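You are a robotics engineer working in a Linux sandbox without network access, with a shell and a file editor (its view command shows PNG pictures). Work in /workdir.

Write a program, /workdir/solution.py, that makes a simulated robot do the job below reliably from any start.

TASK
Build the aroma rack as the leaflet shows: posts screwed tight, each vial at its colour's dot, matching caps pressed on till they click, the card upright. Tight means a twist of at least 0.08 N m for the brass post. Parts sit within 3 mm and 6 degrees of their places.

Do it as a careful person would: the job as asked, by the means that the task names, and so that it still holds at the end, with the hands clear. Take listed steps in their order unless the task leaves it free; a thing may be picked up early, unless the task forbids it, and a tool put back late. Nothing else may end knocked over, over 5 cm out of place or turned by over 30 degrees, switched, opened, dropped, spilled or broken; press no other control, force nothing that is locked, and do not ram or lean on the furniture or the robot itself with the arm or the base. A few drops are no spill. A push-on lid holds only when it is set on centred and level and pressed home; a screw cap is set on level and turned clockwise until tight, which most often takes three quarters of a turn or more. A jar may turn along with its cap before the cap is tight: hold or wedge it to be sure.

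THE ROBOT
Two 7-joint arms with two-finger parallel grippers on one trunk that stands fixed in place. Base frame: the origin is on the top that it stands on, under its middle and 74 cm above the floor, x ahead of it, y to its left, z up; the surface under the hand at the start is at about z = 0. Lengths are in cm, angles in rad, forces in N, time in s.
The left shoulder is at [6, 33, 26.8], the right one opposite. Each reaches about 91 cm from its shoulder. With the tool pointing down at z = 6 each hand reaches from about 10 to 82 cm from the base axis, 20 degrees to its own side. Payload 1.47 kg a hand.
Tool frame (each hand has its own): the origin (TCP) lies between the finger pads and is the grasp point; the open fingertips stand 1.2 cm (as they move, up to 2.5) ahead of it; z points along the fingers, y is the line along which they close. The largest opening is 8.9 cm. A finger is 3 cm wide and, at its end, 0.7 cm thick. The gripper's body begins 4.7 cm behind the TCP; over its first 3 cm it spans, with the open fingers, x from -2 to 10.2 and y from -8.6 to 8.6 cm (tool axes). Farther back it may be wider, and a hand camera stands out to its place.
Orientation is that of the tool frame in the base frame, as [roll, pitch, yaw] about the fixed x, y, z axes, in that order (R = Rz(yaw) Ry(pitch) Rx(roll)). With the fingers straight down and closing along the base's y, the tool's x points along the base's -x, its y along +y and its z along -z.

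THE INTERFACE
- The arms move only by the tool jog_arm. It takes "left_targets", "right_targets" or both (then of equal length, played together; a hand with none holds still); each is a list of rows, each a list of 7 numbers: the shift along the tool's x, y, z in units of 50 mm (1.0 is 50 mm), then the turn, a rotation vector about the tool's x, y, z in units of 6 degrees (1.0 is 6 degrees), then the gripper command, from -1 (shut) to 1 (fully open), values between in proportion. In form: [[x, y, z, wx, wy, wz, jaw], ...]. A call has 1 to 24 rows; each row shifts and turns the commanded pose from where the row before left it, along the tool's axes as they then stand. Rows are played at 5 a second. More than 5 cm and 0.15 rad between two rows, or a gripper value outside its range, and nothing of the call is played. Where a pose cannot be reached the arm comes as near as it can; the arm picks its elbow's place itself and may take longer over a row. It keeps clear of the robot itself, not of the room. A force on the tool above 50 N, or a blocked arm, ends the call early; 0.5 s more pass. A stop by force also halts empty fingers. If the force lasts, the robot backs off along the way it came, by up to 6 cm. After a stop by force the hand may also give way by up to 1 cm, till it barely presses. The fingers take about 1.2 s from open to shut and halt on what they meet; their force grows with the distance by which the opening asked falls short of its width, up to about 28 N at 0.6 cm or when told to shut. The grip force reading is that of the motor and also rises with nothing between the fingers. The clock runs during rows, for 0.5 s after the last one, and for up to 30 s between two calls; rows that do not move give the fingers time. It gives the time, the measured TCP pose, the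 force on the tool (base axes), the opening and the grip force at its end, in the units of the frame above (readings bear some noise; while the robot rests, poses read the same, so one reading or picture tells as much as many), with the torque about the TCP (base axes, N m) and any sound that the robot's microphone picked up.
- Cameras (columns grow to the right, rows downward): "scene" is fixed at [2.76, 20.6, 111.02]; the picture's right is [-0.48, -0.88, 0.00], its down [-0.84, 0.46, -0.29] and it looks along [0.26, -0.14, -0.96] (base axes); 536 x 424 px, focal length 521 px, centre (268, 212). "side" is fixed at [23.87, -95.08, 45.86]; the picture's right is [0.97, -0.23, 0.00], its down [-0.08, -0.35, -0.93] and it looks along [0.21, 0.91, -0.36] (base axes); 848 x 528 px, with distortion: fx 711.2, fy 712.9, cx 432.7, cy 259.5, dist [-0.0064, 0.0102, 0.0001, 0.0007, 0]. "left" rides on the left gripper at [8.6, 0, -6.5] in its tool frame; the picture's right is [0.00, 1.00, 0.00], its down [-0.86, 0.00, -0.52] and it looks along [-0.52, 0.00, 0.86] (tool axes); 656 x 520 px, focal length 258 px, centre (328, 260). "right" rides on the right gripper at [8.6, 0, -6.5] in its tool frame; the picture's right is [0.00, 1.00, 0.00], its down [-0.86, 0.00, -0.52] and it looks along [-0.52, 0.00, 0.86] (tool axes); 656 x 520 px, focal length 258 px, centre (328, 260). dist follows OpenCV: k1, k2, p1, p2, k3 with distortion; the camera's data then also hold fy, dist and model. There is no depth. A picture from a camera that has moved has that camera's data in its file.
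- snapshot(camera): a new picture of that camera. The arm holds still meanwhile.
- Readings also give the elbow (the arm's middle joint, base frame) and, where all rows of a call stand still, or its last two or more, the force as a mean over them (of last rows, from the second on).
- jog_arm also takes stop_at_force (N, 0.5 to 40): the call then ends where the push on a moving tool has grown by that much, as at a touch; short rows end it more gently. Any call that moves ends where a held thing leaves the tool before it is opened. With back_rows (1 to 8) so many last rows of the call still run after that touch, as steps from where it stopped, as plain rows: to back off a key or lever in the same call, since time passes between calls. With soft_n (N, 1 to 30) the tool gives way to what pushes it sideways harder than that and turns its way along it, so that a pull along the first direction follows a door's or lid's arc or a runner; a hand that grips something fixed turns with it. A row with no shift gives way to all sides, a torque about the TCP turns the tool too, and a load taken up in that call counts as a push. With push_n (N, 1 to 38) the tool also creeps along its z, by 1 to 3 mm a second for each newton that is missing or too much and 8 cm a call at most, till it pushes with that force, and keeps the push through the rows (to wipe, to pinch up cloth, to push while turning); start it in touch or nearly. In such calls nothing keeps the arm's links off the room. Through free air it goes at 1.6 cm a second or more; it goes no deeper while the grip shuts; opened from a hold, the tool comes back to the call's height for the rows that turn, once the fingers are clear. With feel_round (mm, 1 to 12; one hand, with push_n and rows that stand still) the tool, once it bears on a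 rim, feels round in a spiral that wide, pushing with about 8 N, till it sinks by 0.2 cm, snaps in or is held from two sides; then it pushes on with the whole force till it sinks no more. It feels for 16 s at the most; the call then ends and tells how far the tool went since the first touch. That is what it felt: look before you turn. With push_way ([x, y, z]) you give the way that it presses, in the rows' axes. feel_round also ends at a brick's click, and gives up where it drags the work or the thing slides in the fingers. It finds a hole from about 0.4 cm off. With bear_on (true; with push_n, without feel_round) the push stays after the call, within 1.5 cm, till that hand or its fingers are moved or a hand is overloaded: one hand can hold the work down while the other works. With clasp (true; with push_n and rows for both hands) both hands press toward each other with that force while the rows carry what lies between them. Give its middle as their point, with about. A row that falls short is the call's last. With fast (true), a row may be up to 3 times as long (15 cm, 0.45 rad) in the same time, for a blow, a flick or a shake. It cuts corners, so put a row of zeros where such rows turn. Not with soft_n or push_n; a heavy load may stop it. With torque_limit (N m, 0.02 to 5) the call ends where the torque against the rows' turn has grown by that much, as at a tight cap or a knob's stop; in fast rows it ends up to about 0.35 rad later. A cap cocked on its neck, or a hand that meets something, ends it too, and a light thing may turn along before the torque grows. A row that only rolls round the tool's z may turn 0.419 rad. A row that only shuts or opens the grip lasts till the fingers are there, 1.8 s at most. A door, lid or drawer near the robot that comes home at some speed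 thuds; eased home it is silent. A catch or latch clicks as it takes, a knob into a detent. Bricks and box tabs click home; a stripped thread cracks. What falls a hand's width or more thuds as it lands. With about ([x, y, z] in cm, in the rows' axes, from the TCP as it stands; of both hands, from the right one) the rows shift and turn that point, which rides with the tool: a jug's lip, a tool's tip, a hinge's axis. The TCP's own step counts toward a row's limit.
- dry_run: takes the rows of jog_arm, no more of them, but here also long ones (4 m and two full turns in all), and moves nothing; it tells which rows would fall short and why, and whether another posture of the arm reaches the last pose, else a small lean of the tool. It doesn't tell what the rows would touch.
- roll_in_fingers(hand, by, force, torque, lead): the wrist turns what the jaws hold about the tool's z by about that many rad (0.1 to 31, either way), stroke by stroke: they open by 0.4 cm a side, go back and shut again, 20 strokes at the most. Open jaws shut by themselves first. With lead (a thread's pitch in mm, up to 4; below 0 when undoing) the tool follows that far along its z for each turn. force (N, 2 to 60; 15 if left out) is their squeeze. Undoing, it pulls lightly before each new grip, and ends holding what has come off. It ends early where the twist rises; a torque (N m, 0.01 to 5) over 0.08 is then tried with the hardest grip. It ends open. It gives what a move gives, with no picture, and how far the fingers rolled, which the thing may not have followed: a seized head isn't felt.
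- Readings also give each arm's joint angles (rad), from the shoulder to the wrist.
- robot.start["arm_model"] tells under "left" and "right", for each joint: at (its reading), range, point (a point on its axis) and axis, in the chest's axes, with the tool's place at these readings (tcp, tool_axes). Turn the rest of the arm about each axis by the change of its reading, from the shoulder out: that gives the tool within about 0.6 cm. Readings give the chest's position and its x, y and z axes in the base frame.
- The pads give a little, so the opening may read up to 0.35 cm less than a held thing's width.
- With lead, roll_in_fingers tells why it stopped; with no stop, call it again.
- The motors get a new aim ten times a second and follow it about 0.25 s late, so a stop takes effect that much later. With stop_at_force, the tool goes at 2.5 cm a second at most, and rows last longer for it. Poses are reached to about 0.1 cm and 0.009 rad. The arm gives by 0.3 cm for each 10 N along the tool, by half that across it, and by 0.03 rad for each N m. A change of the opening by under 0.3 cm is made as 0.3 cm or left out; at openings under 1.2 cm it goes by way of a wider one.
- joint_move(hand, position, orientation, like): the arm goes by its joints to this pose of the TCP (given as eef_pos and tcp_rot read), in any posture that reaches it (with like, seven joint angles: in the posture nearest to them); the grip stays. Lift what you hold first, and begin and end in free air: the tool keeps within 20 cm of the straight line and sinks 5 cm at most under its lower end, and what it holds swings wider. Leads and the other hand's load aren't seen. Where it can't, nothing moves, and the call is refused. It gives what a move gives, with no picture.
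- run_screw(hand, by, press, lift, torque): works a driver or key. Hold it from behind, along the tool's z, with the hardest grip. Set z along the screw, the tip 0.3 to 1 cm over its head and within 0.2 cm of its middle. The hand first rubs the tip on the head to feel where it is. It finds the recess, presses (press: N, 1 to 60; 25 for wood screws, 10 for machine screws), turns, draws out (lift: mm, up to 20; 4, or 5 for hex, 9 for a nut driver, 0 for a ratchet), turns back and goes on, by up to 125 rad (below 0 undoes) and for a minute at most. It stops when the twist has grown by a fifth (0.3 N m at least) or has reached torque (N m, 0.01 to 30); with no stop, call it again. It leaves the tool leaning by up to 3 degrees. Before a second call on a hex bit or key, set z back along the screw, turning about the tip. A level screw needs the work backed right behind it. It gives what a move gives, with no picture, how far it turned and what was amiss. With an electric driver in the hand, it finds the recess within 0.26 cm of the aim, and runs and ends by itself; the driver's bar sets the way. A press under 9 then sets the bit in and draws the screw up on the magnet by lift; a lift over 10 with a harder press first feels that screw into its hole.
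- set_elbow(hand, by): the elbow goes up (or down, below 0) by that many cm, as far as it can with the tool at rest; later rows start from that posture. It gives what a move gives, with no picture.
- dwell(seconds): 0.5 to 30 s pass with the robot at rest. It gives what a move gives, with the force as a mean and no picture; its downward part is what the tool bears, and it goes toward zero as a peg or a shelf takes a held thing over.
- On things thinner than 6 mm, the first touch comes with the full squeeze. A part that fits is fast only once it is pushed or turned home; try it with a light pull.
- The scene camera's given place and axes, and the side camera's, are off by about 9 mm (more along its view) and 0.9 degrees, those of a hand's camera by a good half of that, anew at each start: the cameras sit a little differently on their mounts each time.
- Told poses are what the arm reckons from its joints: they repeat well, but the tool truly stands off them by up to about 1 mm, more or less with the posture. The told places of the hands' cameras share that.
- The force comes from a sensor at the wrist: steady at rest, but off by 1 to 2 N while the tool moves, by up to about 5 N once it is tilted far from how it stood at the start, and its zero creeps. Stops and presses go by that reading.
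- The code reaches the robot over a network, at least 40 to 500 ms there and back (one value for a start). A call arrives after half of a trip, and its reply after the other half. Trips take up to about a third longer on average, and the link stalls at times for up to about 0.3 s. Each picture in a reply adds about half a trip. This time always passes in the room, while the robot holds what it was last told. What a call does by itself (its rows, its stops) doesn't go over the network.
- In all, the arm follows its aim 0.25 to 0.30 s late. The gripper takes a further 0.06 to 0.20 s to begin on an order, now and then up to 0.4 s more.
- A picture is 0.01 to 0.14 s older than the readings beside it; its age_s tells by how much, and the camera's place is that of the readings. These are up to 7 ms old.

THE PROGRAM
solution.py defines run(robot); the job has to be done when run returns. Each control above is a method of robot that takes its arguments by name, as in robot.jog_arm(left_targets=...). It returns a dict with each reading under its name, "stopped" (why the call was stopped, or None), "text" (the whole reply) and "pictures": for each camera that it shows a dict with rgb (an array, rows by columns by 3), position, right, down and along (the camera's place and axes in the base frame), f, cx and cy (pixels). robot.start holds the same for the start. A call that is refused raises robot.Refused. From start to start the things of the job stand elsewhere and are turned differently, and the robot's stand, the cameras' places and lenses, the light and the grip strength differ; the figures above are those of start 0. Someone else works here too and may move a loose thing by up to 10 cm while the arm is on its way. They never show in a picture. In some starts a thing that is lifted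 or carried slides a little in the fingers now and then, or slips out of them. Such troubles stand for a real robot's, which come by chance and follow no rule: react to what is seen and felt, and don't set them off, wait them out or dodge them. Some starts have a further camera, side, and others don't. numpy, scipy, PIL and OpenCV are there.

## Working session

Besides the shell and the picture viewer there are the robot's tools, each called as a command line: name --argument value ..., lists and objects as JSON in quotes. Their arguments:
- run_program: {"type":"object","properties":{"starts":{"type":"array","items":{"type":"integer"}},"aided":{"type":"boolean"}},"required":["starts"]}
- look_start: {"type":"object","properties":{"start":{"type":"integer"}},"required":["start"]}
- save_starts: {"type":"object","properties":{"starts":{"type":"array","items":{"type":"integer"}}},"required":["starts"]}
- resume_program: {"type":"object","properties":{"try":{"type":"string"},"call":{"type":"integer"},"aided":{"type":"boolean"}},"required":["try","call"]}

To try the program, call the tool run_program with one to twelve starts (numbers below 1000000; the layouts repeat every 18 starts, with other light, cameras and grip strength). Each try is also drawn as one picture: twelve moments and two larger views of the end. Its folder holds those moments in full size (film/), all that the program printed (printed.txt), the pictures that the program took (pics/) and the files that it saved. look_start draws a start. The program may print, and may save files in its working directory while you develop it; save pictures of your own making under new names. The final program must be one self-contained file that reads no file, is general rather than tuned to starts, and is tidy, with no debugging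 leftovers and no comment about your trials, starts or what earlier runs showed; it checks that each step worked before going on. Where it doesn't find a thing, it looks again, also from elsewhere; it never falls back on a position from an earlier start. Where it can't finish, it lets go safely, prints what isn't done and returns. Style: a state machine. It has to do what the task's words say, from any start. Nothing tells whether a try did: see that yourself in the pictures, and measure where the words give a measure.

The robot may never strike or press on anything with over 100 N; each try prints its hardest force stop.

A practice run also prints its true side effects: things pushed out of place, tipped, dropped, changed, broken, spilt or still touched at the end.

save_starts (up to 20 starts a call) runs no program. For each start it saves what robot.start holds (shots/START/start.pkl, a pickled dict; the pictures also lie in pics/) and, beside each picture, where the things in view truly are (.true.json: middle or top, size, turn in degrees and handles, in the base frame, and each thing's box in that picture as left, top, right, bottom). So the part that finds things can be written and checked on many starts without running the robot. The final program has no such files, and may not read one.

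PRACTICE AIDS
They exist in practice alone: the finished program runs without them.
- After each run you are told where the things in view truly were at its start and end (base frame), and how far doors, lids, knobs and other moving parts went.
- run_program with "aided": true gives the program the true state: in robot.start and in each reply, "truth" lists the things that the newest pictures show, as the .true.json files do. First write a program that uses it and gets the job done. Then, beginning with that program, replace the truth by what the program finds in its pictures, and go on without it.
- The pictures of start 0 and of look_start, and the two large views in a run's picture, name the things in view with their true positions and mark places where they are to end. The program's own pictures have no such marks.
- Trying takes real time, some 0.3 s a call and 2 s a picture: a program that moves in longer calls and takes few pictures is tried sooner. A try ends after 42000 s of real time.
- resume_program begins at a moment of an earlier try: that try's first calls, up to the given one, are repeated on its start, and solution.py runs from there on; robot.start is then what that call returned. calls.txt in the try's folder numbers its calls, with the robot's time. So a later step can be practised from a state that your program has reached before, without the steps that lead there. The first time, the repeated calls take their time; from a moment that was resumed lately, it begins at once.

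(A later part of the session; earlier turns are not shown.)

```bash
cd /workdir; cat src/a_head.py src/b_arm.py src/c_world.py
```

```text
"""Builds the aroma rack: base, posts, rail, vials, caps and card, in the leaflet's order.

Lengths are in cm, angles in rad, forces in N.  A pose is a 4 x 4 matrix in the base frame.
"""
import itertools
import math
from collections import Counter, namedtuple

import cv2
import numpy as np
from scipy.optimize import linear_sum_assignment
from scipy.spatial.transform import Rotation

HANDS = ("left", "right")
OTHER = {"left": "right", "right": "left"}
EX, EY, EZ = np.eye(3)
DEG = math.pi / 180


# ---------------------------------------------------------------------------------------------
# Geometry
# ---------------------------------------------------------------------------------------------

def turn(vector):
    return Rotation.from_rotvec(vector).as_matrix()


def turn_vector(matrix):
    return Rotation.from_matrix(matrix).as_rotvec()


def pose(position=(0, 0, 0), rotation=None):
    result = np.eye(4)
    result[:3, 3] = position
    if rotation is not None:
        result[:3, :3] = rotation
    return result


def flat_pose(x, y, z, yaw=0.0):
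    return pose((x, y, z), turn(EZ * yaw))


def inverse(frame):
    return pose(-frame[:3, :3].T @ frame[:3, 3], frame[:3, :3].T)


def apply(frame, points):
    return np.asarray(points, float) @ frame[:3, :3].T + frame[:3, 3]


def shifted(frame, shift):
    result = np.array(frame)
    result[..., :3, 3] += shift
    return result


def twist(step):
    """The pose of a small step given as shift and rotation vector."""
    return pose(step[:3], turn(step[3:]))


def unit(vector):
    vector = np.asarray(vector, float)
    return vector / np.maximum(np.linalg.norm(vector, axis=-1, keepdims=True), 1e-9)


def length(vector):
    return float(np.linalg.norm(vector))


def wrap(angle):
    return (angle + math.pi) % (2 * math.pi) - math.pi


def heading(vector):
    return math.atan2(vector[1], vector[0])


def level(angle):
    return np.array([math.cos(angle), math.sin(angle), 0.0])


def angle_between(a, b):
    return math.acos(np.clip(unit(a) @ unit(b), -1, 1))


def align(a, b):
    """The shortest rotation that takes direction a to direction b."""
    axis = np.cross(a, b)
    if length(axis) < 1e-9:
        axis = np.cross(a, EX if abs(unit(a)[0]) < 0.9 else EY)
    return turn(unit(axis) * angle_between(a, b))


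def axis_pose(position, axis):
    return pose(position, align(EZ, axis))


def tilt(frame):
    return angle_between(frame[:3, 2], EZ)


def is_lying(frame):
    return abs(frame[2, 2]) < 0.7


def tool_down(yaw, pitch=0.0, roll=0.0):
    """Fingers down, camera toward yaw; pitch > 0 lowers the camera, roll leans over a finger."""
    return turn(EZ * yaw) @ np.diag([1.0, -1.0, -1.0]) @ turn(-EY * pitch) @ turn(EX * roll)


def gap(a, b):
    """Distance and angle between two poses."""
    return length(a[:3, 3] - b[:3, 3]), length(turn_vector(a[:3, :3].T @ b[:3, :3]))


def between(a, b, share):
    step = turn_vector(a[:3, :3].T @ b[:3, :3]) * share
    return pose(a[:3, 3] + (b[:3, 3] - a[:3, 3]) * share, a[:3, :3] @ turn(step))


# ---------------------------------------------------------------------------------------------
# The robot's body: kinematics and covering spheres
# ---------------------------------------------------------------------------------------------

OPEN = 8.9
# Spheres of the right arm's links with all joints at zero, from its foot: link, x, y, z, radius.
# The left arm is its mirror image.
LINK_SPHERES = np.array([
    (1, 0, 0.5, 20, 4.9), (1, 0, 1.0, 26.8, 5.4), (2, 0, 5.0, 26.8, 5.2),
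    (2, 0, 9.3, 26.3, 5.2), (2, 0, 9.3, 32.5, 4.8), (2, 0, 9.0, 38.5, 5.0), (2, 0, 4.5, 38.5, 4.9),
    (2, 0, 0, 39, 4.9), (2, 0, 0, 45, 4.7), (3, 1.5, -0.5, 50.5, 4.8), (3, 5.25, 0, 56.1, 5.0),
    (4, 5.25, -4.5, 56.1, 4.8), (4, 5.25, -9, 56.1, 4.8), (4, 1.5, -9, 61, 4.5),
    (4, -2.5, -8.5, 66, 4.6), (4, -2.5, -4.5, 66.5, 4.5), (4, -2.5, 0, 67, 4.6),
    (4, -2.5, 0, 72.5, 4.3), (5, -2.5, -0.5, 77.5, 4.4), (5, -2.5, -5, 81.5, 3.6),
    (5, -2.5, -8.5, 85.5, 3.4), (5, -2.5, -8.5, 90.3, 4.2), (6, -2.5, -4, 90.3, 4.2),
    (6, -2.5, 0.5, 90.3, 4.3), (6, -6.5, 0, 89.5, 4.2), (6, -10.1, 0, 88.5, 4.4),
    (6, -10.1, 0, 94, 4.2), (6, -10.1, 0, 97.5, 4.2)], float)
FOOT_RADIUS, COLUMN_RADIUS = 6.4, 4.9


def reach_of_tips(opening):
    """How far the fingertips stand ahead of the TCP: they swing on 5.5 cm links."""
    return math.sqrt(5.5 ** 2 - (opening / 2 - 0.89) ** 2) - 3.01


def hand_spheres(opening):
    """Spheres (x, y, z, radius) that cover gripper and camera in the tool frame."""
    tip, pad = reach_of_tips(opening), opening / 2
    finger = [(x, pad + 0.32, tip - back, 0.33) for x in np.linspace(-1.2, 1.2, 5)
              for back in (0.33, 0.8, 1.3)]
    finger += [(x, pad + y, tip - 0.05, 0.05) for x in (-1.45, 1.45) for y in (0.05, 0.6)]
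    finger += [(x, pad + 1.1, tip - 1.65, 0.15) for x in (-1.4, -0.5, 0.5, 1.4)]
    finger += [(x, pad + 0.62, tip - back, 0.65) for x in (-0.95, 0, 0.95) for back in (2.1, 3, 3.9)]
    finger += [(0, pad + 1.3, tip - 5.2, 1.4), (0, pad + 2.9, tip - 6.3, 1.2),
               (0, pad + 3.9, tip - 7.2, 1.1)]
    spheres = finger + [(x, -y, z, r) for x, y, z, r in finger]
    spheres += [(x, y, -6.1, 1.5) for x in (-1.2, 1.2) for y in (-3.7, -1.25, 1.25, 3.7)]
    spheres += [(0, y, z, 3.7) for y in (-1.7, 1.7) for z in (-9.5, -13)]
    spheres += [(8.8, y, -6.9, 1.9) for y in (-0.6, 0.6)] + [(6.6, 0, -8.4, 1.0), (4.6, 0, -9.8, 1.0)]
    return np.array(spheres)


class Arm:
    """Kinematics of one arm; every method takes a batch of postures or poses."""

    def __init__(self, model, chest):
        self.zero = np.array(model["at"], float)
        self.low, self.high = np.array(model["range"], float).T
        self.point = np.array(model["point"], float) + chest
        self.axis = unit(model["axis"])
        axes = Rotation.from_matrix(np.array(model["tool_axes"], float).T).as_matrix()
        self.tcp = pose(np.array(model["tcp"], float) + chest, axes)
        self.cross = np.array([np.cross(axis, -np.eye(3)) for axis in self.axis])
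        links = self.links(np.zeros((1, 7)))[0]
        self.point = np.array([apply(f, p) for f, p in zip(links, self.point)])
        self.axis = np.array([f[:3, :3] @ a for f, a in zip(links, self.axis)])
        self.cross = np.array([np.cross(axis, -np.eye(3)) for axis in self.axis])
        self.tcp, self.zero = links[7] @ self.tcp, np.zeros(7)
        self.foot = self.point[0] * (1, 1, 0)
        self.sense = float(np.sign(self.axis[0, 2]))
        self.wrist_sense = float(np.sign(self.axis[6] @ self.tcp[:3, 2]))
        self.link_of = LINK_SPHERES[:, 0].astype(int)
        self.centres = LINK_SPHERES[:, 1:4] * (1, self.sense, 1) + self.foot

    def links(self, postures):
        """How each link has moved from the zero posture, the fixed foot first."""
        angles = (np.asarray(postures, float) - self.zero)[..., None, None]
        turns = np.eye(3) + np.sin(angles) * self.cross + (1 - np.cos(angles)) * (self.cross @ self.cross)
        steps = np.zeros(turns.shape[:2] + (4, 4))
        steps[..., :3, :3], steps[..., 3, 3] = turns, 1
        steps[..., :3, 3] = self.point - (turns @ self.point[:, :, None])[..., 0]
        frames = [np.broadcast_to(np.eye(4), steps[:, 0].shape)]
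        for joint in range(7):
            frames.append(frames[-1] @ steps[:, joint])
        return np.stack(frames, 1)

    def tool(self, postures):
        return self.links(postures)[:, 7] @ self.tcp

    def spheres(self, postures):
        """The links' spheres (x, y, z, radius) in the base frame."""
        frames = self.links(postures)[:, self.link_of]
        centres = (frames[..., :3, :3] @ self.centres[:, :, None])[..., 0] + frames[..., :3, 3]
        radii = np.broadcast_to(LINK_SPHERES[:, 4:], centres.shape[:2] + (1,))
        return np.concatenate([centres, radii], -1)

    def guess(self, targets):
        """Elbow-up postures that point the arm at the targets with the wrist rolled to suit."""
        wrists = targets[:, :3, 3] - 22 * targets[:, :3, 2] - self.foot
        bearing = np.arctan2(wrists[:, 1], wrists[:, 0])
        postures = np.tile([0, -0.2, 0, 2.2, 0, 1.1, 0], (len(targets), 1))
        postures[:, 0] = bearing * self.sense
        upright = self.tool(postures)
        step = np.swapaxes(upright[:, :3, :3], 1, 2) @ targets[:, :3, :3]
        roll = np.arctan2(step[:, 1, 0] - step[:, 0, 1], step[:, 0, 0] + step[:, 1, 1])
        postures[:, 6] = roll * self.wrist_sense
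        return np.clip(postures, self.low + 0.1, self.high - 0.1)

    def solve(self, targets, seeds, rounds=30, margin=0.06, settle=0.0):
        """Damped least squares from the seeds; gives the postures and which of them arrived."""
        postures = np.array(np.broadcast_to(seeds, (len(targets), 7)), float)
        low, high = self.low + margin, self.high - margin
        for count in range(rounds + 1):
            frames = self.links(postures)
            tools = frames[:, 7] @ self.tcp
            spin = Rotation.from_matrix(targets[:, :3, :3] @ np.swapaxes(tools[:, :3, :3], 1, 2))
            error = np.hstack([(targets[:, :3, 3] - tools[:, :3, 3]) / 30, spin.as_rotvec()])
            size = np.linalg.norm(error, axis=1)
            if count == rounds or (size.max() < 2e-4 and not settle):
                return postures, size < 3e-3
            axes = (frames[:, :7, :3, :3] @ self.axis[:, :, None])[..., 0]
            points = (frames[:, :7, :3, :3] @ self.point[:, :, None])[..., 0] + frames[:, :7, :3, 3]
            levers = np.cross(axes, tools[:, None, :3, 3] - points) / 30
            jacobian = np.concatenate([levers, axes], -1)
            push = (jacobian @ error[:, :, None])[..., 0]
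            jacobian *= ~(((postures <= low) & (push < 0)) | ((postures >= high) & (push > 0)))[..., None]
            normal = np.swapaxes(jacobian, 1, 2) @ jacobian
            normal += (1e-4 + 0.05 * size ** 2)[:, None, None] * np.eye(6)
            drift = np.zeros_like(postures)
            if count < rounds - 5:
                drift[:, 2] = -settle * postures[:, 2]
            error -= (drift[:, None] @ jacobian)[:, 0]
            step = drift + (jacobian @ np.linalg.solve(normal, error[:, :, None]))[..., 0]
            step /= np.maximum(1, np.abs(step).max(1, keepdims=True) / 0.5)
            postures = np.clip(postures + step, low, high)


# ---------------------------------------------------------------------------------------------
# The kit, the work board and the room
# ---------------------------------------------------------------------------------------------
# A part's frame has its origin in the middle of its foot and z up; x runs along the base (toward
# the card slot), the rail and the card.

BOARD = np.array([32.0, 80.0, 0.9])
BOARD_TOP = BOARD[2]
BOARD_CUPS = [(-2.5, 25), (-5.5, 32), (4.5, 25), (-12.5, 32), (1.5, 32)]
BOARD_RINGS = [(-10.4, 25), (-10.4, -25)]
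BOARD_CARD_STAND = (9.5, -28)
CUP_RADIUS, CUP_HEIGHT, RING_RADIUS, RING_HEIGHT = 1.72, 2.2, 1.33, 1.0
CARD_STAND = np.array([1.5, 6.0, 1.2])

BASE = np.array([38.0, 7.8, 2.2])
RAIL = np.array([28.0, 4.0, 0.9])
CARD = np.array([7.0, 0.3, 9.0])
HOLES = 4.4 * np.arange(-2, 3)
HOLE_RADIUS, PIN_HOLE_RADIUS, PIN_HOLE_X = 1.275, 0.42, 12.6
ROW_X, ROW_Y, DOT_Y, DOT_Z = -4.0, 0.3, -2.81, 2.265
DOT_RADIUS, DOT_RIM_RADIUS, POCKET_DEPTH = 0.65, 0.87, 1.0
STUD_RADIUS, STUD_HEIGHT = 0.3, 1.0
SLOT_X, HOLDER, SLOT = 14.38, np.array([7.96, 1.18, 1.18]), np.array([7.3, 0.34])
POST_RADIUS, POST_SHOULDER, PIN_RADIUS, PIN_TOP, POST_LENGTH = 0.79, 4.2, 0.385, 5.2, 5.6
VIAL_RADIUS, BAND, STOPPER_RADIUS, STOPPER, VIAL_LENGTH = 1.21, (6.28, 8.48), 0.96, (8.65, 9.6), 9.7
CAP_RADIUS, CAP_RIM, CAP_HEIGHT, CAP_SEAT = 1.33, 1.74, 1.85, 8.58
HEIGHTS = {"base": BASE[2], "rail": RAIL[2], "card": CARD[2], "post": POST_LENGTH, "vial": VIAL_LENGTH,
           "cap": CAP_HEIGHT}
COLOURS = ("red", "yellow", "green", "purple", "black")


class Solid:
    """A box, or a cylinder about its z, given by its middle's pose and its half sizes."""

    def __init__(self, frame, half, is_round=False):
        self.frame, self.half, self.is_round = frame, np.array(half, float), is_round
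        self.extent = np.abs(frame[:3, :3]) @ self.half

    def moved(self, frame):
        return Solid(frame @ self.frame, self.half, self.is_round)

    def distance(self, points):
        local = (points - self.frame[:3, 3]) @ self.frame[:3, :3]
        if self.is_round:
            beyond = np.stack([np.hypot(local[..., 0], local[..., 1]), np.abs(local[..., 2])], -1)
            beyond -= self.half[1:]
        else:
            beyond = np.abs(local) - self.half
        return np.linalg.norm(np.maximum(beyond, 0), axis=-1) + np.minimum(beyond.max(-1), 0)

    def hides(self, points, eye, slack=0.04):
        """Which of the points lie behind the solid as seen from the eye."""
        start = (points - self.frame[:3, 3]) @ self.frame[:3, :3]
        way = (eye - self.frame[:3, 3]) @ self.frame[:3, :3] - start + 1e-9
        half = self.half - slack
        a, b = (-half - start) / way, (half - start) / way
        enter, leave = np.minimum(a, b), np.maximum(a, b)
        if self.is_round:
            square = (way[:, :2] ** 2).sum(1)
            nearest = -(start * way)[:, :2].sum(1) / square
            chord = (half[0] ** 2 - (start[:, :2] ** 2).sum(1)) / square + nearest ** 2
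            chord = np.sign(chord) * np.sqrt(np.abs(chord))
            enter[:, 0], leave[:, 0] = nearest - chord, nearest + chord
        return np.maximum(enter.max(1), 0) < np.minimum(leave.min(1), 1)


def box(size, x=0.0, y=0.0, z=0.0):
    return Solid(pose((x, y, z + size[2] / 2)), np.array(size) / 2)


def cylinder(radius, height, x=0.0, y=0.0, z=0.0):
    return Solid(pose((x, y, z + height / 2)), (radius, radius, height / 2), True)


def clearance(solids, spheres, limit=6.0):
    """The least gap between the solids and each set of spheres, at most the limit."""
    points, radii = spheres[..., :3].reshape(-1, 3), spheres[..., 3].ravel()
    gaps = np.full(len(points), limit)
    pad = radii + limit
    low, high = points.min(0) - pad.max(), points.max(0) + pad.max()
    for solid in solids:
        middle = solid.frame[:3, 3]
        if (middle + solid.extent < low).any() or (middle - solid.extent > high).any():
            continue
        near = np.flatnonzero(points[:, 2] - pad < middle[2] + solid.extent[2])
        for axis in (1, 0):
            near = near[np.abs(points[near, axis] - middle[axis]) < pad[near] + solid.extent[axis]]
        gaps[near] = np.minimum(gaps[near], solid.distance(points[near]) - radii[near])
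    return gaps.reshape(spheres.shape[:-1]).min(-1)


def place_spheres(frames, spheres):
    """The spheres as they stand in each of the frames."""
    centres = np.swapaxes(frames[..., :3, :3] @ spheres[:, :3].T, -1, -2) + frames[..., None, :3, 3]
    return np.concatenate([centres, np.broadcast_to(spheres[:, 3:], centres.shape[:-1] + (1,))], -1)


def sphere_grid(xs, ys, zs, radius):
    return np.array([point + (radius,) for point in itertools.product(xs, ys, zs)], float)


SHAPES = {
    "base": [box(BASE), box(HOLDER, SLOT_X, ROW_Y, BASE[2])] + [
        cylinder(STUD_RADIUS, STUD_HEIGHT, ROW_X + x, ROW_Y, BASE[2]) for x in (-PIN_HOLE_X, PIN_HOLE_X)],
    "rail": [box(RAIL)],
    "card": [box(CARD)],
    "post": [cylinder(POST_RADIUS, POST_SHOULDER), cylinder(PIN_RADIUS, POST_LENGTH)],
    "vial": [cylinder(VIAL_RADIUS, BAND[1]), cylinder(STOPPER_RADIUS, STOPPER[1])],
    "cap": [cylinder(CAP_RADIUS, CAP_RIM)]}
COVERS = {
    "base": sphere_grid(np.linspace(-18.5, 18.5, 32), (-3.4, 0, 3.4), (0.6, 1.6), 0.6),
    "rail": sphere_grid(np.linspace(-13.6, 13.6, 30), (-1.55, 1.55), (0.45,), 0.45),
    "card": sphere_grid(np.linspace(-3.3, 3.3, 7), (0,), np.linspace(0.2, 8.8, 6), 0.2),
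    "post": sphere_grid((0,), (0,), np.linspace(0.8, 4.8, 6), POST_RADIUS),
    "vial": sphere_grid((0,), (0,), np.linspace(1.2, 8.5, 8), VIAL_RADIUS),
    "cap": np.array([tuple(0.45 * level(a))[:2] + (0.92, 0.92) for a in np.arange(6) * 60 * DEG])}
MAST = [cylinder(5.2, 5.5), cylinder(4.2, 10), box((20, 6.4, 3.8), -2.5, 0, 9.4),
        Solid(axis_pose((-8.4, 0, 40), (-13.8, 0, 56)), (2.5, 2.5, 30), True),
        box((24, 22, 40), -12, 0, 68)]


class Part:
    """One part of the kit; pose is None while its place is unknown."""

    def __init__(self, kind, colour=None, number=None):
        self.kind, self.colour, self.pose = kind, colour, None
        self.name = " ".join(str(word) for word in (colour, kind, number) if word)
        self.last = self.seat = None
        self.done = self.doubted = False

    def solids(self):
        return [] if self.pose is None else [solid.moved(self.pose) for solid in SHAPES[self.kind]]


class World:
    """What is known about the places of the parts, the board and the room around it."""

    def __init__(self):
        self.board, self.least_y, self.frame, self.feet = None, -13.0, list(MAST), []
        self.base, self.rail, self.card = Part("base"), Part("rail"), Part("card")
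        self.posts = [Part("post", number=number) for number in (1, 2)]
        self.vials = [Part("vial", colour) for colour in COLOURS]
        self.caps = [Part("cap", colour) for colour in COLOURS]
        self.parts = [self.base, *self.posts, self.rail, *self.vials, *self.caps, self.card]
        self.dots = None

    def set_base(self, frame):
        """Places the base and every part that is seated on it."""
        self.base.pose = frame
        for part in self.parts:
            if part.seat is not None:
                part.pose = None if frame is None else frame @ part.seat

    def place(self, part, frame):
        if part is self.base:
            self.set_base(frame)
        part.pose, part.doubted = frame, False

    def free_seats(self, part):
        """Where the part may go, as poses on the base."""
        if part.kind == "post":
            seats = [flat_pose(ROW_X + x, ROW_Y, BASE[2]) for x in (-PIN_HOLE_X, PIN_HOLE_X)]
            return [seat for seat in seats if not any(np.array_equal(post.seat, seat) for post in self.posts)]
        if part.kind == "rail":
            return [flat_pose(ROW_X, ROW_Y, BASE[2] + POST_SHOULDER)]
        if part.kind == "card":
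            return [flat_pose(SLOT_X, ROW_Y, BASE[2])]
        height = BASE[2] - POCKET_DEPTH + (CAP_SEAT if part.kind == "cap" else 0)
        return [flat_pose(ROW_X + HOLES[self.dots.index(part.colour)], ROW_Y, height)]

    def seat_under(self, part):
        """The free seat in which the part stands already, if there is one."""
        for seat in self.free_seats(part):
            off = inverse(self.base.pose @ seat) @ part.pose
            if length(off[:2, 3]) < 0.35 and off[2, 3] < 0.7 and tilt(off) < 7 * DEG:
                return seat
        return None

    def on_board(self, points, inset=0.0):
        local = apply(inverse(self.board), points)
        return (np.abs(local[..., :2]) < BOARD[:2] / 2 - inset).all(-1)

    def floor(self, points):
        """The height of what bears a thing at these places: the board or the table."""
        return np.where(self.on_board(points), BOARD_TOP, 0.0)

    def ground(self):
        table = [box((400, 400, 20), z=-20)]
        return table + ([box((44, 100, 12), 32, -3)] if self.board is None else [box(BOARD).moved(self.board)])

    def holders(self):
        if self.board is None:
            return []
        solids = [cylinder(CUP_RADIUS, CUP_HEIGHT, x, y, BOARD_TOP) for x, y in BOARD_CUPS]
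        solids += [cylinder(RING_RADIUS, RING_HEIGHT, x, y, BOARD_TOP) for x, y in BOARD_RINGS]
        solids.append(box(CARD_STAND, *BOARD_CARD_STAND, BOARD_TOP))
        return [solid.moved(self.board) for solid in solids]

    def room(self):
        """Walls, sill and leaflet around the board, or around all its likely places while unseen."""
        slope = turn(EY * math.atan2(14.6, 26.5))
        leaflet = Solid(pose(np.array([24.7, -38.5, 13.25]) + slope @ (4, 0, 0), slope), (4.2, 22, 15.6))
        solids = [box((200, 20, 200), 0, 72), box((20, 300, 200), 49), box((12, 150, 6), 39, -49, 30),
                  leaflet, box((16, 44, 12), 32, -38.5)]
        boards = [flat_pose(29, y, 0) for y in (self.least_y, 9)] if self.board is None else [self.board]
        return [solid.moved(board) for board in boards for solid in solids]

    def things(self, without=()):
        return self.feet + self.holders() + [s for part in self.parts if part not in without for s in part.solids()]
```

```bash
cd /workdir; cat src/d_plan.py src/e_body.py
```

```text
# ---------------------------------------------------------------------------------------------
# Planning
# ---------------------------------------------------------------------------------------------

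PARKED = np.array([1.6, 0.2, -1.7, 0.7, 0.0, 1.7, 0.0])
SINGULAR = 0.15
POSTURE_STYLES = ((0, 0, 0), (0.9, -0.8, 0), (-0.9, 0.8, 0), (0, 0, 1.3), (0, 0, -1.3))


class Trouble(Exception):
    """A step did not go as planned; the state machine decides what to do about it."""


class NoWay(Trouble):
    """An arm cannot get where it should; it has not moved against anything."""


class Lost(Trouble):
    """A part is not where it was thought to be."""

    def __init__(self, part, why):
        super().__init__(f"the {part.name} {why}")
        self.part = part


class Hopeless(Trouble):
    """Trying again would not help."""


class Planner:
    """Finds postures and ways that keep an arm, its hand and its load clear of everything."""

    def __init__(self, start, world):
        chest = np.array(start["chest position"], float)
        self.arms = {hand: Arm(start["arm_model"][hand], chest) for hand in HANDS}
        self.world = world
        for arm in self.arms.values():
            x, y, _ = arm.foot
            world.feet += [cylinder(FOOT_RADIUS + 0.1, 1.4, x, y), box((6, 6.4, 5), x - 6.7, y, 1.2)]
            world.frame.append(cylinder(COLUMN_RADIUS, 20, x, y))
        self.random = np.random.default_rng(0)
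        posture, arm = np.array([start["left_joint angles"]], float), self.arms["left"]
        spheres = np.vstack([arm.spheres(posture)[0], place_spheres(arm.tool(posture)[0], hand_spheres(OPEN))])
        world.least_y = max(world.least_y, (spheres[:, 1] + spheres[:, 3]).max() - 58.9)

    def hand_gaps(self, tools, opening, without=()):
        """The hand's gaps to the ground and to everything else that stands still."""
        spheres = place_spheres(tools, hand_spheres(opening))
        others = np.minimum(clearance(self.world.things(without), spheres, 2.0),
                            clearance(self.world.frame + self.world.room(), spheres, 3.0) - 0.7)
        return clearance(self.world.ground(), spheres, 2.0), others

    def arm_gap(self, hand, postures, opening, other=PARKED):
        """What is left of the margins between the arm and the robot, the room and the things."""
        arm, other_arm = self.arms[hand], self.arms[OTHER[hand]]
        links = arm.spheres(postures)
        gripper = hand_spheres(opening)
        gripper = np.vstack([gripper[gripper[:, 3] > 0.6], (0, 0, 1, 1.8)])
        far = np.concatenate([links[:, arm.link_of >= 5], place_spheres(arm.tool(postures), gripper)], 1)
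        moving = np.concatenate([links[:, (arm.link_of > 1) & (arm.link_of < 5)], far], 1)
        opposite = np.vstack([other_arm.spheres(other[None])[0],
                              apply(other_arm.tool(other[None])[0], [(3, 0, -5)]).ravel().tolist() + [10]])

        def least(a, b):
            apart = np.linalg.norm(a[:, :, None, :3] - b[:, None, :, :3], axis=-1)
            return (apart - a[:, :, None, 3] - b[:, None, :, 3]).min((1, 2))

        return np.min([
            clearance(self.world.room(), moving) - 1.5,
            clearance(self.world.ground() + self.world.things(), links[:, arm.link_of >= 3]) - 1.5,
            clearance(self.world.frame, far) - 1.0, clearance(MAST, moving) - 1.5,
            least(far, links[:, arm.link_of <= 2]) - 1.0, least(moving, opposite[None]) - 1.5], 0)

    def postures(self, hand, ways, opening):
        """Follows each way (a row of tool poses) with the arm: the first posture and its cost."""
        arm = self.arms[hand]
        best, costs = np.zeros((len(ways), 7)), np.full(len(ways), np.inf)
        for style in POSTURE_STYLES:
            todo = np.flatnonzero(costs > 1.0)
            if not len(todo):
                break
            seeds = arm.guess(ways[todo, 0])
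            seeds[:, [0, 2, 4]] += style
            first, good = arm.solve(ways[todo, 0], seeds, 24, 0.14, 0.0 if any(style) else 0.3)
            chain = [first]
            for step in range(1, ways.shape[1]):
                posture, arrived = arm.solve(ways[todo, step], chain[-1], 8, 0.03)
                good &= arrived & (np.abs(posture - chain[-1]).max(1) < 0.6)
                chain.append(posture)
            if not good.any():
                continue
            todo, chain = todo[good], np.stack(chain, 1)[good]
            free = self.arm_gap(hand, chain.reshape(-1, 7), opening).reshape(len(todo), -1).min(1)
            slack = np.minimum(chain - arm.low, arm.high - chain).min(1)
            cost = (3 * np.maximum(0, 0.25 - slack).sum(1) + 2 * np.maximum(0, 0.6 - slack[:, 6])
                    + 0.3 * np.abs(chain[:, 0, 2]) + 0.15 * np.abs(chain[:, 0, 4])
                    + 2 * np.maximum(0, 0.25 - np.abs(chain[:, :, 5]).min(1)) + 0.3 * np.maximum(0, 3 - free))
            cost[free < 0] = np.inf
            better = cost < costs[todo]
            best[todo[better]], costs[todo[better]] = chain[better, 0], cost[better]
        return best, costs

    def travel_gap(self, hand, postures, opening, load, other):
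        """What is left of the wider margins that hold while the arm travels."""
        spheres, without = hand_spheres(opening), ()
        if load is not None:
            part, in_hand = load
            spheres, without = np.vstack([spheres, place_spheres(in_hand, COVERS[part.kind])]), (part,)
        spheres = place_spheres(self.arms[hand].tool(postures), spheres)
        solids = self.world.ground() + self.world.things(without) + self.world.frame + self.world.room()
        return np.minimum(clearance(solids, spheres, 3.0) - 2.5,
                          self.arm_gap(hand, postures, opening, other) - 1.5)

    def is_free(self, hand, a, b, *state):
        """Whether a straight joint move keeps the margins, or loses no more of them than its ends."""
        shares = np.linspace(0, 1, 3 + int(np.abs(b - a).max() / 0.04))
        line = a + shares[:, None] * (b - a)
        rough = self.travel_gap(hand, np.vstack([a, b, line[3::6]]), *state)
        needed = max(min(*rough[:2], 0) - 0.3, -2.4)
        return rough.min() > needed and self.travel_gap(hand, line, *state).min() > needed

    def route(self, hand, start, goal, *state):
        """Postures to pass on straight joint moves from start to goal."""
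        arm, nodes, checked = self.arms[hand], [start, goal], {}

        def is_free(leg):
            if leg not in checked:
                checked[leg] = self.is_free(hand, nodes[leg[0]], nodes[leg[1]], *state)
            return checked[leg]

        def span(a, b):
            return np.abs((nodes[a] - nodes[b]) * (1, 1, 1, 1, 0.7, 0.7, 0.4)).max() + 0.5

        if is_free((0, 1)):
            return self.split(hand, nodes)
        ends = np.array(nodes)
        least = min(self.travel_gap(hand, ends, *state).min(), 0)
        for attempt in range(6):
            if attempt == 0:
                tools = np.array([shifted(tool, shift) for tool in arm.tool(ends) for shift in (
                    6 * EZ, 14 * EZ, 12 * EZ + 10 * EX, 10 * unit(tool[:3, 3] - arm.foot) + 5 * EZ)])
                extra = arm.solve(tools, np.repeat(ends, 4, 0), 10, 0.15)[0]
            else:
                extra = start + self.random.random((16, 1)) * (goal - start)
                extra += self.random.normal(0, 0.1 + 0.15 * attempt, extra.shape)
                extra[::2, 2] = 0.5 - extra[::2, 0]
                extra = np.clip(extra, arm.low + 0.2, arm.high - 0.2)
            good = self.travel_gap(hand, extra, *state) > max(least, -2.0 if attempt == 0 else -0.6) - 0.05
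            nodes += list(extra[good & (np.abs(extra[:, [1, 5]]).min(1) > SINGULAR)])
            vias = [via for count in (1, 2) for via in itertools.permutations(range(2, len(nodes)), count)]
            for chain in sorted([(0, *via, 1) for via in vias], key=lambda c: sum(map(span, c, c[1:]))):
                legs = sorted(zip(chain, chain[1:]), key=min)
                if all(checked.get(leg, True) for leg in legs) and all(map(is_free, legs)):
                    return self.split(hand, [nodes[index] for index in chain])
        raise NoWay(f"the {hand} arm has no free way")

    def split(self, hand, postures):
        """Halves each leg until the tool keeps close to a straight line on it."""
        result = []
        for a, b in zip(postures, postures[1:]):
            shares = np.linspace(0, 1, 13)[:, None]
            places = self.arms[hand].tool(a + shares * (b - a))[:, :3, 3]
            off_line = np.linalg.norm(places - places[0] - shares * (places[-1] - places[0]), axis=1).max()
            sinking = min(places[0, 2], places[-1, 2]) - places[:, 2].min()
            middles = a + shares[[6, 5, 7, 4, 8]] * (b - a)
            middle = middles[np.argmax(np.minimum(np.abs(middles[:, 1]), SINGULAR))]
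            result += self.split(hand, [a, middle, b]) if off_line > 16 or sinking > 3.5 else [b]
        return result


# ---------------------------------------------------------------------------------------------
# Moving
# ---------------------------------------------------------------------------------------------

ROW_SHIFT, ROW_TURN, ROW_TIME, CALL_ROWS = 5.0, 6 * DEG, 0.2, 24


class Body:
    """The robot's controls in terms of poses, with its readings and what each hand holds."""

    def __init__(self, robot, planner):
        self.robot, self.planner = robot, planner
        self.reading, self.heard = robot.start, []
        self.aim = {hand: self.tool(hand) for hand in HANDS}
        self.jaw = {hand: OPEN for hand in HANDS}
        self.load = {hand: None for hand in HANDS}
        self.retreat = {hand: None for hand in HANDS}

    def tool(self, hand):
        rotation = Rotation.from_euler("xyz", self.reading[hand + "_tcp_rot"]).as_matrix()
        return pose(self.reading[hand + "_eef_pos"], rotation)

    def posture(self, hand):
        return np.array(self.reading[hand + "_joint angles"], float)

    def opening(self, hand):
        return self.reading[hand + "_gripper_width"]

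    def force(self, hand):
        return np.array(self.reading.get(hand + "_mean force", self.reading[hand + "_contact_force"]), float)

    def call(self, control, **arguments):
        try:
            self.reading = getattr(self.robot, control)(**arguments)
        except self.robot.Refused as refusal:
            raise NoWay(f"{control} was refused: {refusal}") from None
        self.heard += [line for line in self.reading["text"].splitlines() if line.startswith("heard")]
        return self.reading

    def rest(self, seconds=0.5):
        self.call("dwell", seconds=seconds)

    def take_aim(self, hand):
        """Takes the measured pose for the commanded one; right for a hand that nothing pushes."""
        self.aim[hand] = self.tool(hand)

    def row(self, hand, start, end):
        step = inverse(start) @ end
        jaw = float(np.clip(2 * self.jaw[hand] / OPEN - 1, -1, 1))
        return [*(step[:3, 3] / ROW_SHIFT).tolist(), *(turn_vector(step[:3, :3]) / ROW_TURN).tolist(), jaw]

    def still_rows(self, hand, count):
        return [self.row(hand, np.eye(4), np.eye(4))] * count

    def move(self, hand, *targets, speed=12.0, settle=1, **options):
        """Straight lines through the targets; tells whether they were all played."""
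        poses = [self.aim[hand]]
        for target in targets:
            start = poses[-1]
            distance, angle = gap(start, target)
            count = max(1, math.ceil(distance / (speed * ROW_TIME)), math.ceil(angle / min(0.14, speed / 60)))
            poses += [between(start, target, (step + 1) / count) for step in range(count)]
        rows = [self.row(hand, a, b) for a, b in zip(poses, poses[1:])] + self.still_rows(hand, settle)
        for first in range(0, len(rows), CALL_ROWS):
            reply = self.call("jog_arm", **{hand + "_targets": rows[first:first + CALL_ROWS]}, **options)
            if reply["stopped"] or "out of reach" in reply["text"]:
                self.take_aim(hand)
                return False
        self.aim[hand] = poses[-1]
        return True

    def go(self, hand, *targets, **options):
        """A move through free air, which has to arrive."""
        if not self.move(hand, *targets, **options):
            raise Trouble(f"the {hand} hand was stopped: {self.reading['stopped'] or 'out of reach'}")
        distance, angle = gap(self.tool(hand), self.aim[hand])
        if distance > 0.25 or angle > 0.02:
            self.take_aim(hand)

    def set_jaw(self, hand, opening):
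        self.jaw[hand] = opening
        self.call("jog_arm", **{hand + "_targets": self.still_rows(hand, 2)})
        return self.opening(hand)

    def back_off(self, hand):
        """Rises straight up to where the hand began its way down among the things."""
        top, self.retreat[hand] = self.retreat[hand], None
        if top is not None:
            self.go(hand, shifted(self.aim[hand], max(0.0, top[2, 3] - self.aim[hand][2, 3]) * EZ), speed=8)

    def travel(self, hand, goal, target=None):
        """Brings the arm into the goal posture by joint moves, each checked from where it starts."""
        planner, route = self.planner, []
        self.back_off(hand)
        state = max(self.opening(hand), 1.0), self.load[hand], self.posture(OTHER[hand])
        for _ in range(12):
            if not route or not planner.is_free(hand, self.posture(hand), route[0], *state):
                route = planner.route(hand, self.posture(hand), goal, *state)
            posture = route.pop(0)
            tool = planner.arms[hand].tool(posture[None])[0] if route or target is None else target
            angles = Rotation.from_matrix(tool[:3, :3]).as_euler("xyz")
            reply = self.call("joint_move", hand=hand, position=tool[:3, 3].tolist(),
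                              orientation=angles.tolist(), like=posture.tolist())
            self.aim[hand] = tool
            if reply["stopped"] or gap(self.tool(hand), tool)[0] > 0.5:
                self.take_aim(hand)
                raise Trouble(f"the {hand} arm was stopped: {reply['stopped']}")
            if not route:
                return
        raise NoWay(f"the {hand} arm does not get into its posture")

    def is_parked(self, hand):
        return self.tool(hand)[2, 3] > 55

    def park(self, hand):
        if not self.is_parked(hand):
            self.travel(hand, PARKED)

    def reach(self, hand, target, posture):
        """Parks the other arm and brings the tool to the target in the given posture."""
        self.park(OTHER[hand])
        self.travel(hand, posture, target)
```

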